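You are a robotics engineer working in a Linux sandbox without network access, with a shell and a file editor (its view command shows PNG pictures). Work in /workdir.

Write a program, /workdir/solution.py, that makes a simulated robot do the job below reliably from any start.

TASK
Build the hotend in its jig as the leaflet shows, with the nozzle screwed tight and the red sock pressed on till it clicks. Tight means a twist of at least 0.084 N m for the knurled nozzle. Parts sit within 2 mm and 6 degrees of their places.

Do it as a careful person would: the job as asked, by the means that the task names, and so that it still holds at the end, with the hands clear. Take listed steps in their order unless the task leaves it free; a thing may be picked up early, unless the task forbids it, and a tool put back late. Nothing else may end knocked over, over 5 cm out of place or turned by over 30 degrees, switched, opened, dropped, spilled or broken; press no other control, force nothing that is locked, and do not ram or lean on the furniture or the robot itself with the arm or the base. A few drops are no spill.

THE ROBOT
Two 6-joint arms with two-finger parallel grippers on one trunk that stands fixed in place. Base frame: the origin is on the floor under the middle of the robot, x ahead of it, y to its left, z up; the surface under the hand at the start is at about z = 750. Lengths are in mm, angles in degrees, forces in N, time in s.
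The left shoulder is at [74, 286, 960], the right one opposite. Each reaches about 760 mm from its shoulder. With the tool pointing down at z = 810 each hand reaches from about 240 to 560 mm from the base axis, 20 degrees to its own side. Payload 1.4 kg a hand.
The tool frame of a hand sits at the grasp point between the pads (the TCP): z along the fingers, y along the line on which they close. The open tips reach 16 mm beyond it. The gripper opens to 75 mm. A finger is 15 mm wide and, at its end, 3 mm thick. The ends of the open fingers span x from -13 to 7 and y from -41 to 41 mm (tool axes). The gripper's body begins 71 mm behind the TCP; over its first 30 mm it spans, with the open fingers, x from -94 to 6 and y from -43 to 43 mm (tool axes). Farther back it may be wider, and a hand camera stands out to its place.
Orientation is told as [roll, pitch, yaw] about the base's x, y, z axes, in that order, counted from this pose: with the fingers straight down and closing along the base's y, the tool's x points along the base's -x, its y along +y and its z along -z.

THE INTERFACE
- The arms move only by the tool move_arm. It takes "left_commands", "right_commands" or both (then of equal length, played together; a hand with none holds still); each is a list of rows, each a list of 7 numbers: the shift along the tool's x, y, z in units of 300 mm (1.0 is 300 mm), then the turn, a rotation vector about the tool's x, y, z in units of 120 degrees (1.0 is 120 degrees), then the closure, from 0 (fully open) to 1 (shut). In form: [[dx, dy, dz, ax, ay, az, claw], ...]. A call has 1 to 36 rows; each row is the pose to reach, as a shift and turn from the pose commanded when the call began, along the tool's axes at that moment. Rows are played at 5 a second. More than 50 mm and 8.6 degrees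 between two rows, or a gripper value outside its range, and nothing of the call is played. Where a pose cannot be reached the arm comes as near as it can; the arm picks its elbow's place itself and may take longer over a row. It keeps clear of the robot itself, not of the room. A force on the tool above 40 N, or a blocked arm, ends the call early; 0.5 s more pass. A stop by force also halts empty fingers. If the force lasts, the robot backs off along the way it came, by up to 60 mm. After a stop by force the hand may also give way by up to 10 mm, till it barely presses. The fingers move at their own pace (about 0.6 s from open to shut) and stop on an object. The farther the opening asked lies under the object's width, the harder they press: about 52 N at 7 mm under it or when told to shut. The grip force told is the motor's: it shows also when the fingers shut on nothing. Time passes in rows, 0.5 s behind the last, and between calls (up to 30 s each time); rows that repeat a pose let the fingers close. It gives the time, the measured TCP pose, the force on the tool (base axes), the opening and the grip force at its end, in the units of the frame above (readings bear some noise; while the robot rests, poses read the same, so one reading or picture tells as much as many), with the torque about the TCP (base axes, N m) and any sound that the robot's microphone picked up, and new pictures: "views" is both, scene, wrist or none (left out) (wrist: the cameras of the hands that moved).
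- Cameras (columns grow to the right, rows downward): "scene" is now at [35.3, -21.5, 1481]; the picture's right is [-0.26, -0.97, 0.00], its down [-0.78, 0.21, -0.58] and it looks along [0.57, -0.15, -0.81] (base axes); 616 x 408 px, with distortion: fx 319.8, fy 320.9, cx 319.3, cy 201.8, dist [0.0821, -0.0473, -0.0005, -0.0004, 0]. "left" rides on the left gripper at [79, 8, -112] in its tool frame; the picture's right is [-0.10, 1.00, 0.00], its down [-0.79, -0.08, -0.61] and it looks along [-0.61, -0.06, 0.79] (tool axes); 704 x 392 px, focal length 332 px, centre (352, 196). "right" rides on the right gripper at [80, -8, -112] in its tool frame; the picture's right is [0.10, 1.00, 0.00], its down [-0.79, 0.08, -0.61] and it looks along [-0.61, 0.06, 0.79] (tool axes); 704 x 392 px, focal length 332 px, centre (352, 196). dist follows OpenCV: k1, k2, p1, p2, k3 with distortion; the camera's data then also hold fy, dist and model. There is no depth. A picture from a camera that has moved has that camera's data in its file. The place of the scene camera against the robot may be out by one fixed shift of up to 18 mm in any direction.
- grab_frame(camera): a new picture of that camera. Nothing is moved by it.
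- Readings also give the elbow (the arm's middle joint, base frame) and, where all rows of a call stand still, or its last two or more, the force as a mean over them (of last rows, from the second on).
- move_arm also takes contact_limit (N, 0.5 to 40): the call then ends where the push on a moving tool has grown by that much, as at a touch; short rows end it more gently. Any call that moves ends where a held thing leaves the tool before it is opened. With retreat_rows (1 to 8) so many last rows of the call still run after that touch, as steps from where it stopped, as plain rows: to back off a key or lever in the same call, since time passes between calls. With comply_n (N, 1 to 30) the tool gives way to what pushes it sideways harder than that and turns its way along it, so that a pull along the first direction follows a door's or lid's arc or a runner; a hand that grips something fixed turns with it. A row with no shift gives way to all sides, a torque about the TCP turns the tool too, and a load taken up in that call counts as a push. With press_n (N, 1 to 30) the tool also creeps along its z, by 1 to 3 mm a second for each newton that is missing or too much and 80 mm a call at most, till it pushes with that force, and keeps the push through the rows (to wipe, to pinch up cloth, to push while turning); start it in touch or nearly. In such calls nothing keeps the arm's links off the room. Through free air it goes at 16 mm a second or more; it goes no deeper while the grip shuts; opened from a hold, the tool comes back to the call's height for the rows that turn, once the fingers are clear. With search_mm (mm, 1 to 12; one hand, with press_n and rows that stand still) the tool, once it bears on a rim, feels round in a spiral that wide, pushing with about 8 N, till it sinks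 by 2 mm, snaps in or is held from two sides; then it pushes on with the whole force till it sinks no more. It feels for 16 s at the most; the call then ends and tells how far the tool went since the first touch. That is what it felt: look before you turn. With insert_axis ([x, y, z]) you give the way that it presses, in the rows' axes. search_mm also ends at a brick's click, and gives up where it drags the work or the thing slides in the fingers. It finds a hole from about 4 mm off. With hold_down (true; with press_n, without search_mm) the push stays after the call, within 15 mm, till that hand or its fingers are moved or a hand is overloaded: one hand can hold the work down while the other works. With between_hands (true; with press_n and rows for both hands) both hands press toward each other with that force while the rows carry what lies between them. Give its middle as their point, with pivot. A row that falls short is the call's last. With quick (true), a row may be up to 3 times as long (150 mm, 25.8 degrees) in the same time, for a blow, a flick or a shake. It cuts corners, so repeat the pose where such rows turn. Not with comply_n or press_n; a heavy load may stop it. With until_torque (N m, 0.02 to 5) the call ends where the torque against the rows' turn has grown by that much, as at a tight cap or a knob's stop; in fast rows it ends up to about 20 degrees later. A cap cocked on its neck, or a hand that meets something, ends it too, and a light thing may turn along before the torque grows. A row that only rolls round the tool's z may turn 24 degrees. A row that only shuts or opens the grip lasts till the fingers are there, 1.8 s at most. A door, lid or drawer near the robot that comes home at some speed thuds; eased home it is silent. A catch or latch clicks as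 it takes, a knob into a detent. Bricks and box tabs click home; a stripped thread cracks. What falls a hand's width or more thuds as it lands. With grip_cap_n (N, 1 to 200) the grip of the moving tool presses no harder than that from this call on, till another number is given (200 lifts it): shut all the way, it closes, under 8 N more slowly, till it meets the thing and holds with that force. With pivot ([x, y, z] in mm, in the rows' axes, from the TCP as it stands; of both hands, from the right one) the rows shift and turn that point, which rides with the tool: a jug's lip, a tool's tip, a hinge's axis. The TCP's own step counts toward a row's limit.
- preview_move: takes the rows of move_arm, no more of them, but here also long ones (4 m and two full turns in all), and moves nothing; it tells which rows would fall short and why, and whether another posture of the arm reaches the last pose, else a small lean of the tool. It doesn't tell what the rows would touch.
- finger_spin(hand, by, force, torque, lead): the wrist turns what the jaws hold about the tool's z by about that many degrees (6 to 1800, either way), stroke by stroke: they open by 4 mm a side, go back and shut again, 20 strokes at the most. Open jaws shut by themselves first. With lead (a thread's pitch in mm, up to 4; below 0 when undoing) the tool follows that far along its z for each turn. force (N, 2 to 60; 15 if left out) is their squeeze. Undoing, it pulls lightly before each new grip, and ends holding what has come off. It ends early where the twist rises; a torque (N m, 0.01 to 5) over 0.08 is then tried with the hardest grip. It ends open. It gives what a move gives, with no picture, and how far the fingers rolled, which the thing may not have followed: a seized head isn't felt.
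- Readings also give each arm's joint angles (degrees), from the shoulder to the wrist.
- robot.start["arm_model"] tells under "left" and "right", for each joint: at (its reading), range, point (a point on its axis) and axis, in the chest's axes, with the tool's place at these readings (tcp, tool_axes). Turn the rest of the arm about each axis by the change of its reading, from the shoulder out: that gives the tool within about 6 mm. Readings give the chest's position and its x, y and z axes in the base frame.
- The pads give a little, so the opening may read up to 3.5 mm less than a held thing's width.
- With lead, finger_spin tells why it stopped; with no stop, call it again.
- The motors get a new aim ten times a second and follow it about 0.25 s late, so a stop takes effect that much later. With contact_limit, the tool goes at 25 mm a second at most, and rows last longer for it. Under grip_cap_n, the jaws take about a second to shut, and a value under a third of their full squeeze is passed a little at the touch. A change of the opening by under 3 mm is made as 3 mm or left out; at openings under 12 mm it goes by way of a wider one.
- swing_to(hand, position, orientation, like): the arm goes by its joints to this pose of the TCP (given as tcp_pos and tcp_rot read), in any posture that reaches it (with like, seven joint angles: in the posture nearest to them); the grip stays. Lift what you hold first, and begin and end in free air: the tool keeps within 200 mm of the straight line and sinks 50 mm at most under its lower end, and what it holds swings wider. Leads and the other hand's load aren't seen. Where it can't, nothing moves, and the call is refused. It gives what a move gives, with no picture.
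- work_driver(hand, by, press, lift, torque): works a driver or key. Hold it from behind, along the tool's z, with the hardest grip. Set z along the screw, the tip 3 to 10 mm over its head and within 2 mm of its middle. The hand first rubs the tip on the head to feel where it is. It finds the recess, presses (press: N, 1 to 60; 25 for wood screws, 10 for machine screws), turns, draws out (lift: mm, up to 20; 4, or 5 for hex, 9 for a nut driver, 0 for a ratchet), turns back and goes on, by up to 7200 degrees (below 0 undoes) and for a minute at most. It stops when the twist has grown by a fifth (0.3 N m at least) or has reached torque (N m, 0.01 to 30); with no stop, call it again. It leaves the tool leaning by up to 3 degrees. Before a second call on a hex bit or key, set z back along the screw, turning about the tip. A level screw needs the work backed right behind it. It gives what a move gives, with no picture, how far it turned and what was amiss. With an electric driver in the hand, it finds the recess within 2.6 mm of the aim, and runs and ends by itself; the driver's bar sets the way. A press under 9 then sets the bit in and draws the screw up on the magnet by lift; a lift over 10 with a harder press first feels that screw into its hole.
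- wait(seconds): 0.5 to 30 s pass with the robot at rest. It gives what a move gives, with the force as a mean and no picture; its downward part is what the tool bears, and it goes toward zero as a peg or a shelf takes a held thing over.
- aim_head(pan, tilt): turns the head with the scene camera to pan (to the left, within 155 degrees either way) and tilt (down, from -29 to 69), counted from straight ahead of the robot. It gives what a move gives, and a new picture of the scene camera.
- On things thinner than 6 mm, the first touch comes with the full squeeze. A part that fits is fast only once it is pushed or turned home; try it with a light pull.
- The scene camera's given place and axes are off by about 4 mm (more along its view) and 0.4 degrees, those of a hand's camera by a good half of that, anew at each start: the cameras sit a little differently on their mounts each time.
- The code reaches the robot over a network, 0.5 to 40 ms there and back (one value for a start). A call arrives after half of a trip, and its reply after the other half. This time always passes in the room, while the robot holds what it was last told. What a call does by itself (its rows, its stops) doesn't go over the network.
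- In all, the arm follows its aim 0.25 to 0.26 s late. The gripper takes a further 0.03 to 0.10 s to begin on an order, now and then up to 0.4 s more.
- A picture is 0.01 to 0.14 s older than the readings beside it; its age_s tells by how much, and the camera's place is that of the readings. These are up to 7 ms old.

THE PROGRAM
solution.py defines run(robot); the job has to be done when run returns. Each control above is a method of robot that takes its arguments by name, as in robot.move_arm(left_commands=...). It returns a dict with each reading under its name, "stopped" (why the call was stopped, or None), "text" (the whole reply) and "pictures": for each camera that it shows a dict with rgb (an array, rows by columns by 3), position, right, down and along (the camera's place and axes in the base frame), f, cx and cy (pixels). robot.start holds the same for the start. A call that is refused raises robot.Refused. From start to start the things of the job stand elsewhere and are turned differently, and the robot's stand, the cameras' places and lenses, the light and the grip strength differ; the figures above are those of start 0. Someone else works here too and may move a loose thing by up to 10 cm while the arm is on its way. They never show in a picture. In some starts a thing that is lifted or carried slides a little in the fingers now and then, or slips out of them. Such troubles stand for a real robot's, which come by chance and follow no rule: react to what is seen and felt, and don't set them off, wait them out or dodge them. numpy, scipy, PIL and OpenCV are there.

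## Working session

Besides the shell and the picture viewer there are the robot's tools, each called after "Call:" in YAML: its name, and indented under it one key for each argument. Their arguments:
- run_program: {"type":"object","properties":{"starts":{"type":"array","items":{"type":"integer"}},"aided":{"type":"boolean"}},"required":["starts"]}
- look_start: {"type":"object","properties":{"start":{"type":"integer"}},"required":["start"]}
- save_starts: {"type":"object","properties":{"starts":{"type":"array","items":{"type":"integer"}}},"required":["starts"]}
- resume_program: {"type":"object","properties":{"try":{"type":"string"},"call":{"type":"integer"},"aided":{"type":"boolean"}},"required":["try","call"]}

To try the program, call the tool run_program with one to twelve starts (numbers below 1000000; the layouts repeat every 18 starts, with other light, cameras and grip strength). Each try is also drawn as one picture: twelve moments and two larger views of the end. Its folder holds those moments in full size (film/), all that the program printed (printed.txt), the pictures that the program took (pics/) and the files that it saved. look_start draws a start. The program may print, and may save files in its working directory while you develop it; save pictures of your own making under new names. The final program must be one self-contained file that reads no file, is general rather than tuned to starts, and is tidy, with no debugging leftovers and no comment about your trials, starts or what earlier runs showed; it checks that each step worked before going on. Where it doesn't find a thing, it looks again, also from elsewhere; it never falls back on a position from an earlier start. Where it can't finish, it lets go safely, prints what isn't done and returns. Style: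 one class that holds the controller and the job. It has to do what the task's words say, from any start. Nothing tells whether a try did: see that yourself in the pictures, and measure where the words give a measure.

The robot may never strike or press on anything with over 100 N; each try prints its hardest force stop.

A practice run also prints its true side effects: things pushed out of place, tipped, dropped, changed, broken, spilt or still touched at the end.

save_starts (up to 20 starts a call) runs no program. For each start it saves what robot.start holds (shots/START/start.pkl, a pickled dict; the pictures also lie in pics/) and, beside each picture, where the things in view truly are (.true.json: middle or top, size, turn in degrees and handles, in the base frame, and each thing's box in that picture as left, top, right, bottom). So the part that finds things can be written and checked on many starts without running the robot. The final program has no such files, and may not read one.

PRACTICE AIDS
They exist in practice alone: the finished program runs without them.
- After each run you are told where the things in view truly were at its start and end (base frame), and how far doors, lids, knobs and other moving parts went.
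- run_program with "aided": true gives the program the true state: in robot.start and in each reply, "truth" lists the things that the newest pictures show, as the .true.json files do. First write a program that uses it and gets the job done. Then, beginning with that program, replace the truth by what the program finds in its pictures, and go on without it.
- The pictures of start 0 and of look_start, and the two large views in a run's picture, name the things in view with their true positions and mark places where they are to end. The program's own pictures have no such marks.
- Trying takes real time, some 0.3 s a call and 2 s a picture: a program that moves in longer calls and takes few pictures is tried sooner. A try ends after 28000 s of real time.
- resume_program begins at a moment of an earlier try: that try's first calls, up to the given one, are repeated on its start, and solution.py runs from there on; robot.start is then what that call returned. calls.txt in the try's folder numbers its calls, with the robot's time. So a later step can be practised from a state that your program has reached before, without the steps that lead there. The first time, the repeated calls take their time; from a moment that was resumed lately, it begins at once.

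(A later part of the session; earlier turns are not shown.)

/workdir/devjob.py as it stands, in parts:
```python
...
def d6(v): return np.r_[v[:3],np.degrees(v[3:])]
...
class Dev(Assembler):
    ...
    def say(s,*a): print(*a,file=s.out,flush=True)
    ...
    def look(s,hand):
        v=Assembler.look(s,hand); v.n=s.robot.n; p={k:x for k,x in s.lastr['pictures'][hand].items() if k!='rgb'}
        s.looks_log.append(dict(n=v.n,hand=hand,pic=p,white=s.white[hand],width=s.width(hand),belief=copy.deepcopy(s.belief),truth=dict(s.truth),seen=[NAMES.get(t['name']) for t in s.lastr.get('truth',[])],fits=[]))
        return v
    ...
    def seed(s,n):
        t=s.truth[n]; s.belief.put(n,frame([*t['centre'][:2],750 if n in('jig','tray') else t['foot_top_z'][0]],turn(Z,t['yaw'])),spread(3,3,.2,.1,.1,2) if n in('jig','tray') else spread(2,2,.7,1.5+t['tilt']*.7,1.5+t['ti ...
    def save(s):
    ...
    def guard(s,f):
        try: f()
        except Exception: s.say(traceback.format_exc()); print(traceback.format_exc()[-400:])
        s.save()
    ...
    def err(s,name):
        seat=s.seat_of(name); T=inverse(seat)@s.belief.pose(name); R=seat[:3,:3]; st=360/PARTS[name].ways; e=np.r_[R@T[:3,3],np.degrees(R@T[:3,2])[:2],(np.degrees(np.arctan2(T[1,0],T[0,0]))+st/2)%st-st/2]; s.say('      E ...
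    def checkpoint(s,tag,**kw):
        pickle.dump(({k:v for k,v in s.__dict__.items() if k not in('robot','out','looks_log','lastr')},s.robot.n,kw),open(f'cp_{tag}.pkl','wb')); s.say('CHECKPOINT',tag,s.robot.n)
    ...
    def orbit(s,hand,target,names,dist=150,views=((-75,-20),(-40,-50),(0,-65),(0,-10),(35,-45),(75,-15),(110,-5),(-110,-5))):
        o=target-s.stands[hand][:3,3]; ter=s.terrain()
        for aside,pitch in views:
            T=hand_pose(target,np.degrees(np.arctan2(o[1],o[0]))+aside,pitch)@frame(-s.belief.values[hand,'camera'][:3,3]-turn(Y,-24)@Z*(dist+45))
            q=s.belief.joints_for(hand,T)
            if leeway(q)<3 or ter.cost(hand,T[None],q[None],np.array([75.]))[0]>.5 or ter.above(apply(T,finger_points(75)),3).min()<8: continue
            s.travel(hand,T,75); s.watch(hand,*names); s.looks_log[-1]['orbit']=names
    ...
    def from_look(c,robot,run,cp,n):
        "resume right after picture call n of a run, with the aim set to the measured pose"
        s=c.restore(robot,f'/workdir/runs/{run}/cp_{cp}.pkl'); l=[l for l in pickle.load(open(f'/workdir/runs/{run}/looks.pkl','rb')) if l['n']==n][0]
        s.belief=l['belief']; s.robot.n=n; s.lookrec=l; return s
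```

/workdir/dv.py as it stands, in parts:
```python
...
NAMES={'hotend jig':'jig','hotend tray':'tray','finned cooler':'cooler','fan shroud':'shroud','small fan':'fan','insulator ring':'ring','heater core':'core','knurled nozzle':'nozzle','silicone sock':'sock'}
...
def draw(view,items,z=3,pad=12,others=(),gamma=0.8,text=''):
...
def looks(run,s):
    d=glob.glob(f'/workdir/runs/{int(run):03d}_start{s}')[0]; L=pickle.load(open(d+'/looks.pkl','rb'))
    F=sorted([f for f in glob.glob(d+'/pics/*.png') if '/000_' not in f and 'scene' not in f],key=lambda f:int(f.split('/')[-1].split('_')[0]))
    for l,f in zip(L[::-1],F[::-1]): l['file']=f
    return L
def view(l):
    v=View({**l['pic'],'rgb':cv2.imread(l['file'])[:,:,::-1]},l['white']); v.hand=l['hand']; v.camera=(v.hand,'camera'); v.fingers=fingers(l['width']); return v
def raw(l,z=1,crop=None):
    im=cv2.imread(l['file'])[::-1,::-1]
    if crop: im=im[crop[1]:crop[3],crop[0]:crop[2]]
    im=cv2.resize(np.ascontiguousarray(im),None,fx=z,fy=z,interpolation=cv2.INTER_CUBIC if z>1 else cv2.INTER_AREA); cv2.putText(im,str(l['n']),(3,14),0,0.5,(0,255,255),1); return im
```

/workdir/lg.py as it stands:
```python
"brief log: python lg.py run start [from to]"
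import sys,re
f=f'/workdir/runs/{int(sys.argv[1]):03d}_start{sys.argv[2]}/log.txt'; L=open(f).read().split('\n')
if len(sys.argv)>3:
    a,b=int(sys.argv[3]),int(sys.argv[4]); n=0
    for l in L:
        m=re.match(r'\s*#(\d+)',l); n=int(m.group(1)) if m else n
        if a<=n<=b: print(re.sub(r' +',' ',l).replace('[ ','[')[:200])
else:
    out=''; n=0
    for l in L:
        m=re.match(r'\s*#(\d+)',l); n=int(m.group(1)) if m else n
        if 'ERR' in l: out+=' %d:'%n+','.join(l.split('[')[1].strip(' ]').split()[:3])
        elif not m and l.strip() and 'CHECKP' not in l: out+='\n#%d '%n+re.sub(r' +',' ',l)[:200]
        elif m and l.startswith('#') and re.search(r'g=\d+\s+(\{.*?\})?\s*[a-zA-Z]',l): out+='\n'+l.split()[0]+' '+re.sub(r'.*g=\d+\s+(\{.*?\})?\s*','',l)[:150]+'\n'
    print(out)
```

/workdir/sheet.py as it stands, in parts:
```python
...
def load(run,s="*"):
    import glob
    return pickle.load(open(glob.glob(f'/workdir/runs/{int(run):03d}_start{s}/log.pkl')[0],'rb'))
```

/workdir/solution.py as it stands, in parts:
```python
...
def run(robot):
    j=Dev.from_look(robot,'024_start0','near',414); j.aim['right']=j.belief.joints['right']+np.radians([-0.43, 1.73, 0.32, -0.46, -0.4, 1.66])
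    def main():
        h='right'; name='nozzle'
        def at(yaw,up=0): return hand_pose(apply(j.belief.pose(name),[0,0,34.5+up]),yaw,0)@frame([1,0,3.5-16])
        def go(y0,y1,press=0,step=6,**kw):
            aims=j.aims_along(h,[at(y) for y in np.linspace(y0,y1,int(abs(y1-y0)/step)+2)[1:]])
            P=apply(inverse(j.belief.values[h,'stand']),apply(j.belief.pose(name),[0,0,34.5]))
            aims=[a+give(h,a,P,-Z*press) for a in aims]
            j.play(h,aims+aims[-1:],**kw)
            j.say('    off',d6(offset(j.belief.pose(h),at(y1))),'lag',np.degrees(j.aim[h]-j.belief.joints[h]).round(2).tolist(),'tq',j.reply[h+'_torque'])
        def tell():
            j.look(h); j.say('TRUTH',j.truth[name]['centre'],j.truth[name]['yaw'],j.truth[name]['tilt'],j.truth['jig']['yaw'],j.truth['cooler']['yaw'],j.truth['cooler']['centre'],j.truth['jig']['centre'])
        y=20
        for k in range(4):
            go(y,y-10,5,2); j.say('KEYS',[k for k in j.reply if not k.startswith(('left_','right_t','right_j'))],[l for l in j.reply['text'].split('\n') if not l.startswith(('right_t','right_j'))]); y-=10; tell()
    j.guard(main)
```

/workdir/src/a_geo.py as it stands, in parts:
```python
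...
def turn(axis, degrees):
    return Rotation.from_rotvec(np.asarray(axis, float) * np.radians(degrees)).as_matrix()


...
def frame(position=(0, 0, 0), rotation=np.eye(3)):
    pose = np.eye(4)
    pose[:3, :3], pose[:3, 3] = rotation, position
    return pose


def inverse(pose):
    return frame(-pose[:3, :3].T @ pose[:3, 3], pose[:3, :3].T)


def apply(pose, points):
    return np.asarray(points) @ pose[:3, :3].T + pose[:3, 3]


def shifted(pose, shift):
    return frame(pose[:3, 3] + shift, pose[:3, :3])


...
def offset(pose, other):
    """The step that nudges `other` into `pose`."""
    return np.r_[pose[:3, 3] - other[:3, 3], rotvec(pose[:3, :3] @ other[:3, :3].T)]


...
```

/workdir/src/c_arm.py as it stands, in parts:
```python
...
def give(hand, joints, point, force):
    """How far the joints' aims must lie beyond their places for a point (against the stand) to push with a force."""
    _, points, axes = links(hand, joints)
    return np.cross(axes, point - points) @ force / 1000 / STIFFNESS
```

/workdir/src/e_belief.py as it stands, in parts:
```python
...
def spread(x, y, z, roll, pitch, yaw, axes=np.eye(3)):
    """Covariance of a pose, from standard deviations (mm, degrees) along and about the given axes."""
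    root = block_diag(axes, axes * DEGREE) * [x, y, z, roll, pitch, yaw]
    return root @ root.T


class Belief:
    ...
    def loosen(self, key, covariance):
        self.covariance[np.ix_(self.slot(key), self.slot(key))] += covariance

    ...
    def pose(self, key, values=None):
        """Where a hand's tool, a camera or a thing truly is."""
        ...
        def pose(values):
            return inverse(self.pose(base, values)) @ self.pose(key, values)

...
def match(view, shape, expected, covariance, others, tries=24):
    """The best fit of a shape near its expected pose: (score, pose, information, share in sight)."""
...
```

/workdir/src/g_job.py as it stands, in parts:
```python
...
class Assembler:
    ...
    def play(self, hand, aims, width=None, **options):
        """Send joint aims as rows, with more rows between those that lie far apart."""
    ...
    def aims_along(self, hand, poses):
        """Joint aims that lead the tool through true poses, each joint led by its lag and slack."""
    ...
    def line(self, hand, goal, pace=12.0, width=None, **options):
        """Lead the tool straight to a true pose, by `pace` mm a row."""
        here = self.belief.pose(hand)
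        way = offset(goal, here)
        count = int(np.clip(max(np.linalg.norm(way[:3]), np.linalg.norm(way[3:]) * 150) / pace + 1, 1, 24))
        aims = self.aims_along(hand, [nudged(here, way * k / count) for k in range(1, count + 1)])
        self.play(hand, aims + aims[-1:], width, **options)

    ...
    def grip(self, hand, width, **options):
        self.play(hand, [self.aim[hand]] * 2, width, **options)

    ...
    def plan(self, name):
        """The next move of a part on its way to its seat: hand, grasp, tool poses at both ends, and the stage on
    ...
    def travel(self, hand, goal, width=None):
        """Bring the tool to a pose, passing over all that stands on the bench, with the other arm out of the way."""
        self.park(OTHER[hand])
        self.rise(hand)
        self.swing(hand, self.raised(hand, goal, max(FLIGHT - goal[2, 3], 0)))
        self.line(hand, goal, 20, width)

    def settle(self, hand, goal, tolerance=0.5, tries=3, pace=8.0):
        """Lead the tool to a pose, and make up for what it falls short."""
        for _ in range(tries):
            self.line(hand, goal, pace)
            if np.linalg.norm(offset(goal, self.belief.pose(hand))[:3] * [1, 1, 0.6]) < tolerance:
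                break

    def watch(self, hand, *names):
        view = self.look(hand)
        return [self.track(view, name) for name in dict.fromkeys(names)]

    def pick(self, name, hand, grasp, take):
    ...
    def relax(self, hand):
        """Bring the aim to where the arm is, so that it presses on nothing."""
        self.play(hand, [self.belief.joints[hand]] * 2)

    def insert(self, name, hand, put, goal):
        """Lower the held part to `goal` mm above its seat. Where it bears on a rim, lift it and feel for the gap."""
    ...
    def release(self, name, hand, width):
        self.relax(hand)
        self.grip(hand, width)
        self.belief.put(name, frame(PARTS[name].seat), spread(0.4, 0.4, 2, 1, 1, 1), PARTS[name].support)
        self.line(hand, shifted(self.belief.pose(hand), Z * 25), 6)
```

Call:
resume_program:
  try: "024_start0"
  call: 414
  aided: true

```text
start 0: the program ran to its end; ended at 690 s after 8 calls; force stops 0; side effects: he heater is still touched; he nozzle is still touched; picture: runs/025_start0/film.png
truly, at the start (base frame, mm): hotend jig middle [517.0, -348.0, 772.0], turned -83.0 degrees; finned cooler middle [503.0, -191.0, 778.0], turned -74.0 degrees; fan shroud middle [535.0, -112.0, 767.0], turned -86.0 degrees; small fan middle [531.0, -55.0, 769.0], turned -86.0 degrees; insulator ring middle [512.0, -6.0, 759.0], turned -86.0 degrees; heater core middle [564.0, 15.0, 762.0], turned 80.0 degrees; knurled nozzle middle [506.0, 57.0, 776.0], turned -86.0 degrees; silicone sock middle [538.0, 87.0, 765.0], turned -86.0 degrees; battery cell middle [510.0, 190.0, 759.0], turned 0.0 degrees; hotend tray middle [531.0, -50.0, 763.0], turned -86.0 degrees; battery cell middle [520.0, 225.0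, 759.0], turned 0.0 degrees; test fan middle [619.0, 140.0, 792.0], turned to 0.0 degrees (shut 0.0, open 360.0); leaflet middle [676.0, -315.0, 919.0], turned -90.0 degrees; pasted board middle [525.0, 300.0, 756.0], turned -86.0 degrees
truly, at the end (base frame, mm): hotend jig middle [517.0, -348.0, 772.0], turned -83.0 degrees; finned cooler middle [525.0, -347.0, 790.0], turned -84.0 degrees; fan shroud middle [518.0, -348.0, 795.0], turned -84.0 degrees; small fan middle [506.0, -349.0, 799.0], turned -84.0 degrees; insulator ring middle [525.0, -347.0, 815.0], turned -139.0 degrees; heater core middle [525.0, -346.0, 824.0], turned 25.0 degrees; knurled nozzle middle [525.0, -347.0, 824.0], turned 140.0 degrees; silicone sock middle [532.0, 57.0, 765.0], turned -89.0 degrees; leaflet middle [676.0, -315.0, 919.0], turned -90.0 degrees; soldering iron cord middle [606.0, -478.0, 756.0]; soldering iron middle [625.0, -540.0, 789.0], turned -90.0 degrees; iron rest middle [600.0, -540.0, 774.0], turned -90.0 degrees; hotend tray middle [529.0, -49.0, 763.0], turned -87.0 degrees; rough bracket middle [520.0, 420.0, 771.0], turned -90.0 degrees; reflow hot plate start button middle [552.0, 475.0, 778.0], slid to -0.0 (shut 0.0, open 3.0); pasted board middle [525.0, 300.0, 756.0], turned -86.0 degrees
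truly, parts that move: test fan turns from 0 (shut) to 360 (open) degrees: 0 at the start, 0 to 0 on the way, 0 at the end; reflow hot plate start button slides from 0 (shut) to 3 (open) mm: -0 at the start, -0 to -0 on the way, -0 at the end
calls 422 looks 4 real 53 cpu 2
```

```bash
cd /workdir; grep  "KEYS\|TRUTH\|off" runs/025_start0/log.txt | cut -c1-520
```

```text
    off [ 1.9 -1.4 -3.3 -0.  -0.3  0.8] lag [-0.19, 1.96, -0.07, -0.14, -0.49, 1.28] tq [0.0, 0.11, 0.19]
KEYS ['stopped', 'text', 'time', 'right_force', 'right_width', 'right_finger_force', 'right_elbow', "right joints allow a turn about the tool's z of", 'chest position', 'chest axes', 'head pan, tilt', 'truth', 'pictures'] ['time: 683.4', 'left_tcp_pos: [247.9, 420.6, 951.8]', 'left_tcp_rot: [-0.6, -2.6, 30.8]', 'left_force: [-0.2, 0.0, -0.6]', 'left_torque: [-0.01, -0.01, -0.01]', 'left_width: 30.0', 'left_finger_force: 0.0', 'left_joint angles: [-32.9, -3.0, 0.0, 113.6, 66.9, 89.3, -2.1]', 'left_elbow: [64.9, 302.
TRUTH [525.0, -347.0, 824.0] 164.0 0 -83.0 -84.0 [525.0, -347.0, 790.0] [517.0, -348.0, 772.0]
    off [ 1.1 -1.6 -3.8 -0.2 -0.2  0.8] lag [-0.22, 1.94, -0.28, -0.19, 0.19, 1.28] tq [0.07, 0.12, 0.14]
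KEYS ['stopped', 'text', 'time', 'right_force', 'right_width', 'right_finger_force', 'right_elbow', "right joints allow a turn about the tool's z of", 'chest position', 'chest axes', 'head pan, tilt', 'truth', 'pictures'] ['time: 685.5', 'left_tcp_pos: [247.9, 420.6, 951.8]', 'left_tcp_rot: [-0.6, -2.6, 30.8]', 'left_force: [0.1, 0.8, 0.2]', 'left_torque: [0.05, 0.01, 0.0]', 'left_width: 30.0', 'left_finger_force: 0.1', 'left_joint angles: [-32.9, -3.0, 0.0, 113.6, 66.9, 89.3, -2.1]', 'left_elbow: [64.9, 302.9, 122
TRUTH [525.0, -347.0, 824.0] 160.0 0 -83.0 -84.0 [525.0, -347.0, 790.0] [517.0, -348.0, 772.0]
    off [ 0.6 -1.2 -2.9 -0.2 -0.1  0.6] lag [-0.25, 0.59, 0.78, -0.22, -0.36, 1.02] tq [0.0, -0.05, 0.13]
KEYS ['stopped', 'text', 'time', 'right_force', 'right_width', 'right_finger_force', 'right_elbow', "right joints allow a turn about the tool's z of", 'chest position', 'chest axes', 'head pan, tilt', 'truth', 'pictures'] ['time: 687.7', 'left_tcp_pos: [247.9, 420.6, 951.8]', 'left_tcp_rot: [-0.6, -2.6, 30.8]', 'left_force: [0.3, 0.3, 0.1]', 'left_torque: [0.04, 0.01, -0.01]', 'left_width: 30.0', 'left_finger_force: 0.1', 'left_joint angles: [-32.9, -3.0, 0.0, 113.6, 66.9, 89.3, -2.1]', 'left_elbow: [64.9, 302.9, 1
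TRUTH [525.0, -347.0, 824.0] 149.0 0 -83.0 -84.0 [525.0, -347.0, 790.0] [517.0, -348.0, 772.0]
    off [ 0.8 -1.5 -3.  -0.2 -0.2  0.8] lag [-0.23, 0.69, 0.59, -0.65, -0.16, 1.23] tq [0.02, -0.02, 0.13]
KEYS ['stopped', 'text', 'time', 'right_force', 'right_width', 'right_finger_force', 'right_elbow', "right joints allow a turn about the tool's z of", 'chest position', 'chest axes', 'head pan, tilt', 'truth', 'pictures'] ['time: 689.8', 'left_tcp_pos: [247.9, 420.6, 951.8]', 'left_tcp_rot: [-0.6, -2.6, 30.8]', 'left_force: [0.5, 0.4, 0.1]', 'left_torque: [-0.05, 0.01, 0.0]', 'left_width: 30.0', 'left_finger_force: 0.0', 'left_joint angles: [-32.9, -3.0, 0.0, 113.6, 66.9, 89.3, -2.1]', 'left_elbow: [64.9, 302.9, 12
TRUTH [525.0, -347.0, 824.0] 140.0 0 -83.0 -84.0 [525.0, -347.0, 790.0] [517.0, -348.0, 772.0]
```

```bash
cd /workdir; python3 - <<'E'
s=open('solution.py').read()
a=s.index("        y=20\n"); b=s.index("    j.guard")
s=s[:a]+'''        y=-50
        for rep in range(2):
            j.relax(h); j.grip(h,22); j.line(h,at(y,3)); go(y,20); j.say('empty'); go(20,70); go(70,50); go(50,70); j.line(h,at(70)); tell(); j.grip(h,0,grip_cap_n=200); y=70
            for k in range(8):
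                go(y,y-20,2,3); y-=20; tell()
        j.line(h,at(y,8)); tell()
'''+s[b:]
s=s.replace("'024_start0','near',414","'024_start0','near',428").replace("[-0.43, 1.73, 0.32, -0.46, -0.4, 1.66]","[-0.26, 0.72, 0.62, -0.27, 0.12, 1.2]")
open('solution.py','w').write(s)
E
```

```text
(no output)
```

Call:
resume_program:
  try: "024_start0"
  call: 428
  aided: true

```text
start 0: the program ran to its end; ended at 766 s after 54 calls; force stops 0; side effects: he nozzle is still touched; picture: runs/026_start0/film.png
truly, at the start (base frame, mm): hotend jig middle [517.0, -348.0, 772.0], turned -83.0 degrees; finned cooler middle [503.0, -191.0, 778.0], turned -74.0 degrees; fan shroud middle [535.0, -112.0, 767.0], turned -86.0 degrees; small fan middle [531.0, -55.0, 769.0], turned -86.0 degrees; insulator ring middle [512.0, -6.0, 759.0], turned -86.0 degrees; heater core middle [564.0, 15.0, 762.0], turned 80.0 degrees; knurled nozzle middle [506.0, 57.0, 776.0], turned -86.0 degrees; silicone sock middle [538.0, 87.0, 765.0], turned -86.0 degrees; battery cell middle [510.0, 190.0, 759.0], turned 0.0 degrees; hotend tray middle [531.0, -50.0, 763.0], turned -86.0 degrees; battery cell middle [520.0, 225.0, 759.0], turned 0.0 degrees; test fan middle [619.0, 140.0, 792.0], turned to 0.0 degrees (shut 0.0, open 360.0); leaflet middle [676.0, -315.0, 919.0], turned -90.0 degrees; pasted board middle [525.0, 300.0, 756.0], turned -86.0 degrees
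truly, at the end (base frame, mm): hotend jig middle [516.0, -348.0, 772.0], turned -85.0 degrees; finned cooler middle [525.0, -347.0, 797.0], turned -87.0 degrees; fan shroud middle [518.0, -347.0, 802.0], turned -87.0 degrees; small fan middle [505.0, -348.0, 806.0], turned -87.0 degrees; insulator ring middle [525.0, -347.0, 822.0], turned -152.0 degrees; heater core middle [525.0, -347.0, 831.0], turned 9.0 degrees; knurled nozzle middle [525.0, -347.0, 831.0], turned 98.0 degrees; silicone sock middle [532.0, 57.0, 765.0], turned -89.0 degrees; leaflet middle [676.0, -315.0, 919.0], turned -90.0 degrees; soldering iron cord middle [606.0, -478.0, 756.0]; soldering iron middle [625.0, -540.0, 789.0], turned -90.0 degrees; iron rest middle [600.0, -540.0, 774.0], turned -90.0 degrees; hotend tray middle [529.0, -49.0, 763.0], turned -87.0 degrees; rough bracket middle [520.0, 420.0, 771.0], turned -90.0 degrees; reflow hot plate start button middle [552.0, 475.0, 778.0], slid to -0.0 (shut 0.0, open 3.0); insert press knob middle [716.0, -70.0, 980.0], slid to -0.0 (shut 0.0, open 75.0)
truly, parts that move: test fan turns from 0 (shut) to 360 (open) degrees: 0 at the start, 0 to 0 on the way, 0 at the end; reflow hot plate start button slides from 0 (shut) to 3 (open) mm: -0 at the start, -0 to -0 on the way, -0 at the end; insert press knob slides from 0 (shut) to 75 (open) mm: -0 at the start, -0 to -0 on the way, -0 at the end
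calls 482 looks 19 real 291 cpu 6
```

```bash
cd /workdir; grep  "TRUTH\|off\|sound\|crack" runs/026_start0/log.txt | sed 's/.*lag \[.*, \(.*\)\] tq \[.*, \(.*\)\]/lag \1 tq \2/; s/\[517.0.*//; s/\.0//g' | tr '\n' ' ' | sed 's/lag/\nlag/g'
```

```text
lag -0.38 tq -05 
lag -0.47 tq -02 
lag 0.25 tq 03 
lag -0.26 tq -02 TRUTH [525, -347, 824] 108 0 -83 -84 [525, -347, 790]  
lag 1.83 tq 0.23 TRUTH [525, -347, 824] 107 0 -83 -84 [525, -347, 790]  
lag 1.85 tq 0.29 TRUTH [525, -347, 824] 106 0 -83 -84 [525, -347, 790]  
lag 1.85 tq 0.28 TRUTH [525, -347, 824] 106 0 -83 -84 [525, -347, 790]  
lag 1.73 tq 0.28 TRUTH [525, -347, 824] 105 0 -83 -84 [525, -347, 790]  
lag 1.69 tq 0.21 TRUTH [525, -347, 824] 105 0 -83 -84 [525, -347, 790]  
lag 1.16 tq 0.14 TRUTH [525, -347, 824] 105 1 -83 -84 [525, -347, 790]  
lag 1.59 tq 0.2 TRUTH [525, -347, 824] 104 1 -83 -85 [525, -347, 790]  
lag 1.75 tq 0.26 TRUTH [525, -347, 824] 104 1 -83 -85 [525, -347, 790]  
lag -0.18 tq -02 
lag -0.24 tq 0 
lag 0.31 tq 02 
lag -0.21 tq -05 TRUTH [525, -347, 824] 104 0 -83 -84 [525, -347, 790]  
lag 1.9 tq 0.27 TRUTH [525, -347, 824] 103 0 -84 -85 [525, -347, 790]  
lag 1.95 tq 0.28 TRUTH [525, -347, 824] 103 0 -84 -85 [525, -347, 790]  
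lag 1.81 tq 0.26 TRUTH [525, -347, 824] 102 0 -84 -85 [525, -347, 790]  
lag 1.56 tq 0.22 TRUTH [525, -347, 824] 102 0 -84 -85 [525, -347, 790]  
lag 1.31 tq 0.21 TRUTH [525, -347, 824] 102 0 -84 -85 [525, -347, 790]  
lag 1.46 tq 0.19 TRUTH [525, -346, 824] 101 1 -84 -85 [525, -347, 790]  
lag 21 tq 0.21 TRUTH [525, -346, 824] 101 1 -84 -85 [525, -347, 790]  
lag 1.89 tq 0.25 TRUTH [525, -347, 824] 100 1 -84 -85 [525, -347, 790]  TRUTH [525, -347, 831] 98 1 -85 -87 [525, -347, 797] [516, -348, 772] 
```

```bash
cd /workdir; cp runs/023_start0/cp_near.pkl runs/026_start0/
cat > solution.py <<'E'
import sys; sys.path.insert(0,'/workdir')
from devjob import *
def run(robot):
    j=Dev.from_look(robot,'026_start0','near',480); j.aim['right']=j.belief.joints['right']+np.radians([-0.2,0.5,0.6,0,0.1,1.9])
    def main():
        h='right'; j.relax(h); j.grip(h,24); j.belief.put('nozzle',frame(PARTS['nozzle'].seat),spread(.3,.3,.3,1,1,1),'core'); j.line(h,shifted(j.belief.pose(h),Z*25),6)
        name='sock'; j.seed(name)
        hand,grasp,take,put,stage=j.plan(name); j.say('PLAN',name,hand,np.array(j.total),grasp.width,grasp.gap,stage is not None)
        j.pick(name,hand,grasp,take); j.checkpoint('sock_up',hand=hand,grasp=grasp,put=put)
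        j.insert(name,hand,put,PARTS[name].short)
        j.release(name,hand,grasp.width+10); j.watch(hand,name,'jig'); j.err(name); j.say('TRUTH',j.truth[name])
        j.orbit('right',apply(j.belief.pose('jig'),[0,5,65]),['jig','cooler','shroud','fan','ring','core','nozzle','sock'],150,((-30,-55),(35,-45)))
        def at(up): return hand_pose(apply(j.belief.pose(name),[0,0,22+up]),-10,0)@frame([1,0,-16])
        j.travel(h,at(25),12); j.watch(h,name,'jig'); j.settle(h,at(3),.8); j.checkpoint('press')
        base=j.aims_along(h,[at(0)])[0]; P=apply(inverse(j.belief.values[h,'stand']),apply(j.belief.pose(name),[0,0,22]))
        last=0
        for F in (2,4,6,8,10,13,16,20,24):
            j.play(h,[base+give(h,base,P,-Z*f) for f in np.linspace(last,F,4)[1:].tolist()+[F]]); last=F
            j.say('   ',F,'off',d6(offset(j.belief.pose(h),at(0))),[k for k in j.reply if not k.startswith(('left','right','chest','head'))]); j.look(h); j.say('TRUTH',j.truth[name]['centre'],j.truth[name]['tilt'],j.truth[name]['foot_top_z'])
        j.play(h,[base+give(h,base,P,-Z*f) for f in np.linspace(last,0,8)]); j.line(h,at(30)); j.belief.loosen(name,spread(.1,.1,2,1,1,1)); j.watch(h,name); j.err(name)
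        j.orbit('right',apply(j.belief.pose('jig'),[0,5,65]),['jig','cooler','shroud','fan','ring','core','nozzle','sock'],150,((-30,-55),(35,-45)))
    j.guard(main)
E
```

```text
(no output)
```

Call:
resume_program:
  try: "026_start0"
  call: 480
  aided: true

```text
start 0: the program ran to its end; ended at 860 s after 78 calls; force stops 0; side effects: none; picture: runs/027_start0/film.png
truly, at the start (base frame, mm): hotend jig middle [517.0, -348.0, 772.0], turned -83.0 degrees; finned cooler middle [503.0, -191.0, 778.0], turned -74.0 degrees; fan shroud middle [535.0, -112.0, 767.0], turned -86.0 degrees; small fan middle [531.0, -55.0, 769.0], turned -86.0 degrees; insulator ring middle [512.0, -6.0, 759.0], turned -86.0 degrees; heater core middle [564.0, 15.0, 762.0], turned 80.0 degrees; knurled nozzle middle [506.0, 57.0, 776.0], turned -86.0 degrees; silicone sock middle [538.0, 87.0, 765.0], turned -86.0 degrees; battery cell middle [510.0, 190.0, 759.0], turned 0.0 degrees; hotend tray middle [531.0, -50.0, 763.0], turned -86.0 degrees; battery cell middle [520.0, 225.0, 759.0], turned 0.0 degrees; test fan middle [619.0, 140.0, 792.0], turned to 0.0 degrees (shut 0.0, open 360.0); leaflet middle [676.0, -315.0, 919.0], turned -90.0 degrees; pasted board middle [525.0, 300.0, 756.0], turned -86.0 degrees
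truly, at the end (base frame, mm): hotend jig middle [517.0, -348.0, 772.0], turned -84.0 degrees; finned cooler middle [525.0, -347.0, 790.0], turned -84.0 degrees; fan shroud middle [518.0, -347.0, 795.0], turned -84.0 degrees; small fan middle [506.0, -349.0, 799.0], turned -84.0 degrees; insulator ring middle [525.0, -347.0, 815.0], turned -148.0 degrees; heater core middle [525.0, -346.0, 824.0], turned 13.0 degrees; knurled nozzle middle [525.0, -347.0, 824.0], turned 102.0 degrees; silicone sock middle [525.0, -346.0, 833.0], turned -133.0 degrees; soldering iron cord middle [606.0, -478.0, 756.0]; leaflet middle [676.0, -315.0, 919.0], turned -90.0 degrees; soldering iron middle [625.0, -540.0, 789.0], turned -90.0 degrees; iron rest middle [600.0, -540.0, 774.0], turned -90.0 degrees; fume extractor power switch middle [729.0, -330.0, 778.0], turned to -7.0 degrees (shut -7.0, open 7.0); soldering station heat dial middle [754.0, -452.0, 787.0], turned to 0.0 degrees (shut 0.0, open 120.0); rough bracket middle [520.0, 420.0, 771.0], turned -90.0 degrees; hotend tray middle [528.0, -48.0, 763.0], turned -87.0 degrees
truly, parts that move: test fan turns from 0 (shut) to 360 (open) degrees: 0 at the start, 0 to 0 on the way, 0 at the end; reflow hot plate start button slides from 0 (shut) to 3 (open) mm: -0 at the start, -0 to -0 on the way, -0 at the end; insert press knob slides from 0 (shut) to 75 (open) mm: -0 at the start, -0 to -0 on the way, -0 at the end; bench power supply output button slides from 0 (shut) to 3 (open) mm: -0 at the start, -0 to -0 on the way, -0 at the end; bench power supply volts dial turns from 0 (shut) to 180 (open) degrees: 0 at the start, 0 to 0 on the way, 0 at the end; bench power supply power switch turns from -7 (shut) to 7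 (open) degrees: -7 at the start, -7 to -7 on the way, -7 at the end; cell charger test button slides from 0 (shut) to 3 (open) mm: -0 at the start, -0 to -0 on the way, -0 at the end; fume extractor power switch turns from -7 (shut) to 7 (open) degrees: -7 at the start, -7 to -7 on the way, -7 at the end
calls 558 looks 22 real 293 cpu 29
```

```bash
cd /workdir; python3 lg.py 27 0 | cut -c1-260;  grep -A40 "CHECKPOINT press" runs/027_start0/log.txt | grep "^#" | sed 's/  */ /g' | cut -c1-150
```

```text
#483 PLAN sock right [3.8 0.4 0.4 0. ] 26 12 False 507:-1.6,-0.6,18.1 508:-1.,0.7,12.1 509:0.6,0.9,9.9 510:1.3,0.2,5.7 511:1.2,0.3,5.7 515:-0.2,0.1,3.2
#515 TRUTH {'name': 'silicone sock', 'centre': [525.0, -347.0, 834.0], 'size': [26.0, 26.0, 22.0], 'yaw': -133.0, 'tilt': 0, 'foot_top_z': [823.0, 845.0]}
#531  2 off [-0.8 0.1 0.7 -0.1 0. -0.2] ['stopped', 'text', 'time', 'truth', 'pictures']
#531 TRUTH [525.0, -346.0, 834.0] 0 [823.0, 845.0]
#533  4 off [-1.1 0.2 0.2 -0.2 -0.1 -0.2] ['stopped', 'text', 'time', 'truth', 'pictures']
#533 TRUTH [525.0, -346.0, 834.0] 0 [823.0, 845.0]
#535  6 off [-1. 0.2 -0.2 -0.2 -0.1 -0.2] ['stopped', 'text', 'time', 'truth', 'pictures']
#535 TRUTH [525.0, -346.0, 834.0] 0 [823.0, 845.0]
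#537  8 off [-1.1 0.3 -0.7 -0.2 -0. -0.2] ['stopped', 'text', 'time', 'truth', 'pictures']
#537 TRUTH [525.0, -346.0, 834.0] 0 [823.0, 845.0]
#539  10 off [-0.8 0.2 -0.8 -0.1 0.1 -0.2] ['stopped', 'text', 'time', 'truth', 'pictures']
#539 TRUTH [525.0, -346.0, 834.0] 0 [823.0, 845.0]
#541  13 off [-0.9 0.2 -1.7 -0.1 0.2 -0.2] ['stopped', 'text', 'time', 'truth', 'pictures']
#541 TRUTH [525.0, -346.0, 834.0] 0 [823.0, 845.0]
#543  16 off [-1.3 0.3 -2.5 -0.1 0.2 -0.2] ['stopped', 'text', 'time', 'truth', 'pictures']
#543 TRUTH [525.0, -346.0, 834.0] 0 [823.0, 845.0]
#545 heard: snap

#545  20 off [-1.3 0.2 -3.9 -0.2 0.3 -0.2] ['stopped', 'text', 'time', 'heard', 'truth', 'pictures']
#545 TRUTH [525.0, -346.0, 833.0] 0 [822.0, 844.0]
#547  24 off [-1.8 0.4 -4.7 -0.1 0.4 -0.2] ['stopped', 'text', 'time', 'truth', 'pictures']
#547 TRUTH [525.0, -346.0, 833.0] 0 [822.0, 844.0] 551:0.2,0.1,5.7
#531 t=832 move_ r [ 519.6 -349.3 861.4] ypr=[-10.2 -0. -0.1] F=[2 0 2] w=12.0 g=0 
#533 t=834 move_ r [ 519. -349.3 860.9] ypr=[-10.2 -0.1 -0.1] F=[-9 1 0] w=12.0 g=0 
#535 t=836 move_ r [ 519.3 -349.3 860.4] ypr=[-10.2 -0.1 -0.1] F=[-9 1 2] w=12.0 g=0 
#537 t=837 move_ r [ 519.3 -349.3 860. ] ypr=[-10.2 -0.1 -0.1] F=[-10 0 3] w=12.0 g=0 
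#539 t=839 move_ r [ 519.8 -349.4 859.8] ypr=[-10.2 0. -0.1] F=[ 8 -1 12] w=12.0 g=0 
#541 t=840 move_ r [ 519.4 -349.3 859. ] ypr=[-10.2 0.1 -0.2] F=[ 4 -1 12] w=12.0 g=0 
#543 t=842 move_ r [ 519.1 -349.3 858.2] ypr=[-10.2 0.1 -0.2] F=[-8 2 12] w=12.0 g=0 
#545 t=844 move_ r [ 519.1 -349.4 856.7] ypr=[-10.2 0.2 -0.2] F=[ 3 -2 18] w=12.0 g=0 heard: snap
#547 t=845 move_ r [ 518.8 -349.2 855.9] ypr=[-10.2 0.3 -0.2] F=[-4 0 20] w=12.0 g=0 
#549 t=848 move_ r [ 519.4 -349.3 865.2] ypr=[-10.2 -0.2 -0.1] F=[-7 1 -3] w=12.0 g=0 
#550 t=849 move_ r [ 543.5 -350.6 884.8] ypr=[-9.8 -6. 0.6] F=[-12 2 -4] w=12.0 g=0 
#552 t=852 swing r [ 493.2 -316.3 882.4] ypr=[-36.9 -55.2 0.9] F=[4 0 0] w=12.0 g=0 
#553 t=853 move_ r [ 486.7 -316.1 853.8] ypr=[-36.5 -55.2 0.1] F=[1 1 1] w=75.0 g=0 
#555 t=858 move_ r [ 485.8 -315.4 882.2] ypr=[-36.4 -54.9 0. ] F=[ 1 -1 -2] w=75.0 g=0 
#556 t=859 swing r [ 479.9 -361.3 881. ] ypr=[ 29.1 -44.8 -0.7] F=[-6 3 -1] w=75.0 g=0 
```

```bash
cd /workdir
python3 - <<'E'
from dv import *
L=looks(20,0); M=looks(27,0); K=looks(19,0)
print([l['n'] for l in M],[l['n'] for l in K])
d={l['n']:l for l in L+M+K}
ims=[raw(d[n],1) for n in (197,238,241,244)]+[raw(M[0],1),raw([l for l in K if l['n']>112][0],1)]
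cv2.imwrite('v/a.png',np.vstack([np.hstack(ims[i:i+2]) for i in (0,2,4)]))
E
```

```text
[486, 489, 495, 499, 503, 511, 515, 519, 523, 527, 532, 534, 536, 538, 540, 542, 544, 546, 548, 551, 554, 558] [3, 5, 7, 10, 12, 14, 17, 21, 26, 30, 34, 37, 43, 47, 51, 57, 61, 65, 69, 73, 76, 80, 84, 87, 93, 97, 100, 108, 112, 116, 119, 125, 129, 133, 140, 144, 148, 152, 156, 159, 163, 166, 169, 175, 179, 181, 187, 193]
```

View /workdir/v/a.png

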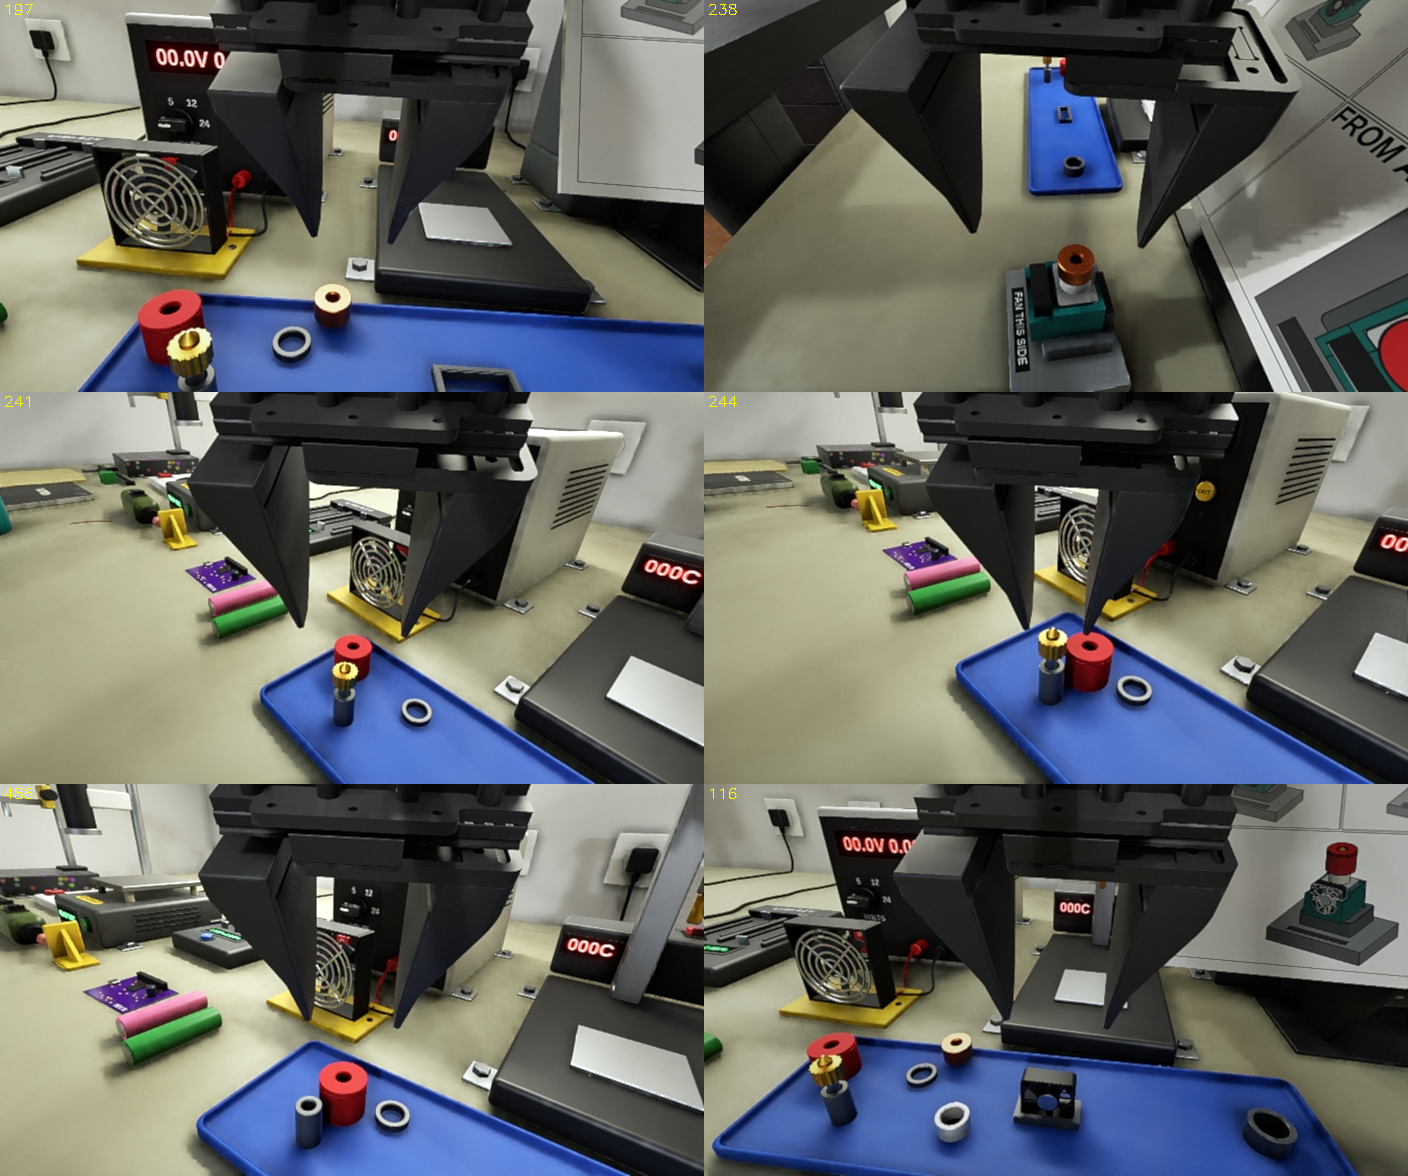

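```bash
cd /workdir; cat > tab2.py <<'E'
from dv import *
import json
for s in range(18):
    T={}
    for f in glob.glob(f'shots/{s}/pics/*.true.json'):
        d=json.load(open(f)); 
        for t in (d if isinstance(d,list) else d.get('things',d)): T[t['name']]=t
    t=T.get('hotend tray'); 
    if not t: print(s,'no tray'); continue
    P=inverse(frame([*t['centre'][:2],750],turn(Z,t['yaw']))); out=f"{s} T{t['centre'][0]:.0f},{t['centre'][1]:.0f},{t['yaw']:.0f} {t['size'][0]:.0f}"
    for k,n in NAMES.items():
        if k in T and n!='tray': p=apply(P,T[k]['centre']); out+=f" {n[:3]}{p[0]:.0f},{p[1]:.0f}"+(f"/{T[k]['tilt']}" if T[k]['tilt']>3 else '')
    print(out)
E
python3 tab2.py
```

```text
0 T531,-50,-86 320 jig296,-35 coo139,-38 shr62,-0 fan5,-0 rin-45,-16 cor-63,37/5 noz-108,-17 soc-136,17
1 T534,-52,-92 320 jig260,-14 coo134,-36 shr73,-10 fan5,0 rin-45,-16 cor-80,19 noz-163,-34/105 soc-137,17
2 T479,55,-90 320 jig248,-34 coo125,0 shr56,-17 fan5,0 rin-45,-16 cor-123,-38/5 noz-47,49/95 soc-121,14
3 T479,5,-90 320 jig227,7 coo125,0 shr62,0 fan5,0 rin-45,-16 cor-68,28 noz-151,-40/93 soc-140,3
4 T529,-45,-90 320 jig232,-3 coo130,29 shr86,-23 fan5,0 rin-45,-16 cor-111,-58 noz-153,-35/93 soc-109,21
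5 T432,-49,-89 320 jig225,2 coo125,1 shr62,-0 fan5,-0 rin-44,-17 cor-78,34 noz-157,50/88 soc-136,14
6 T429,105,-90 320 jig279,-48 coo134,-59 shr62,0 fan5,0 rin-45,-16 cor-80,18 noz-91,54/98 soc-132,-17
7 T529,5,-90 320 jig270,-44 coo145,-3 shr62,0 fan5,0 rin-45,-16 cor-78,-57/25 noz-49,28/82 soc-136,16
8 T529,5,-90 320 jig289,6 coo92,-56 shr62,0 fan5,0 rin-45,-16 cor-181,-24/90 noz-90,-26/92 soc-136,16
9 T479,155,-90 320 jig248,14 coo115,35 shr62,-0 fan5,0 rin-45,-16 cor-159,-57/23 noz-52,-58/82 soc-114,17
10 T529,55,-90 320 jig266,-26 coo79,-59 shr62,0 fan5,0 rin-45,-16 cor-80,18 noz-93,-38/82 soc-130,9
11 T479,105,-90 320 jig245,-1 coo147,19 shr62,0 fan5,0 rin-45,-16 cor-132,-20 noz-97,-49/95 soc-136,16
12 T479,155,-90 320 jig292,2 coo147,-56 shr59,18 fan5,0 rin-45,-16 cor-48,38/5 noz-123,-34/82 soc-136,16
13 T520,54,-91 320 jig272,-33 coo125,0 shr62,0 fan5,0 rin-46,-17 cor-85,-16 noz-123,-106/82 soc-175,19
14 T429,155,-90 320 jig277,-14 coo118,27 shr62,-0 fan5,0 rin-45,-16 cor-80,18 noz-49,56/102 soc-136,16
15 T520,1,-95 320 jig274,5 coo146,33 shr61,0 fan5,0 rin-46,-16 cor-83,57/25 noz-62,-84/82 soc-136,16
16 T466,-50,-90 320 jig295,-36 coo145,35 shr62,1 fan5,0 rin-45,-16 cor-112,69 noz-91,-2/82 soc-136,16
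17 T529,155,-90 320 jig247,-28 coo208,50/98 shr62,0 fan5,0 rin-45,-16 cor-69,32 noz-108,-18 soc-136,16
```

```bash
cd /workdir; export OPENBLAS_NUM_THREADS=1; cat > m_all.py <<'E'
from bun import *
import os,re
def allfits(name,minscore=0.45):
    out=[]
    for d in sorted(glob.glob('runs/0*_start*/looks.pkl')):
        r,s=re.match(r'runs/(\d+)_start(\d+)',d).groups()
        if int(r)<9: continue
        try: L=looks(r,s)
        except Exception as e: continue
        for l in L:
            for n,sc,T in l['fits']:
                if n==name and sc>minscore and 'file' in l: out.append((int(r),int(s),l,sc,T))
    return out
def hid(l,v,name):
    b=l['belief']; cam=inverse(b.pose(v.camera))
    return [(v.fingers,cam@b.pose(v.hand))]+[(SHAPES[o],cam@b.pose(o)) for o in SHAPES if o!=name and o in b.values]
if __name__=='__main__':
    for n in SHAPES:
        F=allfits(n,.3); print(n,len(F),sorted(set((r,s) for r,s,*_ in F))[:30],np.percentile([f[3] for f in F],[10,50,90]))
    F=[f for f in allfits('jig') if f[2]['belief'].parents.get('cooler') is None and f[4][2,3]<230]
    print(len(F),[(r,s,l['n'],int(T[2,3])) for r,s,l,sc,T in F])
    F=sorted(F,key=lambda f:f[4][2,3])[:6]
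    ims=[]
    for r,s,l,sc,T in F:
        v=view(l); ims.append(cv2.resize(draw(v,[(SHAPES['jig'],T)],3,gamma=.6,others=hid(l,v,'jig')),(520,420)))
    cv2.imwrite('v/a.png',np.vstack([np.hstack(ims[:3]),np.hstack(ims[3:6])]))
E
python3 m_all.py
```

```text
jig 228 [(9, 0), (9, 4), (13, 0), (14, 0), (14, 2), (16, 0), (17, 0), (18, 6), (19, 0), (19, 2), (20, 0), (21, 0), (22, 0), (27, 0)] [0.52 0.62 0.69]
tray 46 [(9, 0), (9, 4), (13, 0), (14, 0), (14, 2), (18, 6), (19, 0), (19, 2), (20, 0)] [0.36 0.47 0.53]
cooler 127 [(9, 0), (9, 4), (13, 0), (14, 0), (14, 2), (18, 6), (19, 0), (19, 2)] [0.57 0.69 0.76]
shroud 101 [(9, 0), (9, 4), (13, 0), (14, 0), (14, 2), (18, 6), (19, 0), (19, 2), (20, 0), (27, 0)] [0.46 0.63 0.7 ]
fan 64 [(9, 0), (9, 4), (13, 0), (14, 0), (14, 2), (16, 0), (18, 6), (19, 0), (19, 2), (20, 0), (27, 0)] [0.57 0.72 0.78]
ring 41 [(9, 0), (9, 4), (13, 0), (14, 0), (14, 2), (18, 6), (19, 0), (19, 2), (20, 0), (27, 0)] [0.6  0.75 0.81]
core 46 [(9, 4), (18, 6), (20, 0), (21, 0), (22, 0), (27, 0)] [0.53 0.65 0.76]
nozzle 44 [(9, 0), (13, 0), (14, 0), (19, 0), (20, 0), (21, 0), (22, 0)] [0.44 0.55 0.65]
sock 39 [(9, 0), (9, 4), (13, 0), (14, 0), (14, 2), (18, 6), (19, 0), (19, 2), (27, 0)] [0.46 0.65 0.79]
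17 [(9, 4, 16, 186), (14, 0, 24, 211), (14, 0, 28, 189), (14, 0, 32, 177), (14, 0, 36, 206), (14, 0, 40, 190), (14, 0, 44, 209), (14, 0, 48, 216), (14, 0, 52, 217), (14, 2, 23, 202), (14, 2, 31, 183), (14, 2, 35, 213), (14, 2, 43, 211), (14, 2, 47, 213), (14, 2, 51, 208), (18, 6, 24, 213), (18, 6, 31, 202)]Traceback (most recent call last):
  File "/workdir/m_all.py", line 25, in <module>
    v=view(l); ims.append(cv2.resize(draw(v,[(SHAPES['jig'],T)],3,gamma=.6,others=hid(l,v,'jig')),(520,420)))
                                                                                  ~~~^^^^^^^^^^^
  File "/workdir/m_all.py", line 15, in hid
    b=l['belief']; cam=inverse(b.pose(v.camera))
                               ~~~~~~^^^^^^^^^^
  File "/workdir/src/e_belief.py", line 69, in pose
    return self.pose(self.parents[key], values) @ values[key]
           ~~~~~~~~~^^^^^^^^^^^^^^^^^^^^^^^^^^^
  File "/workdir/src/e_belief.py", line 67, in pose
    joints = self.joints[key] + self.slack[key] + self.flex[key] + self.joint_error(key, self.joints[key], values)
                                                  ^^^^^^^^^
AttributeError: 'Belief' object has no attribute 'flex'
```

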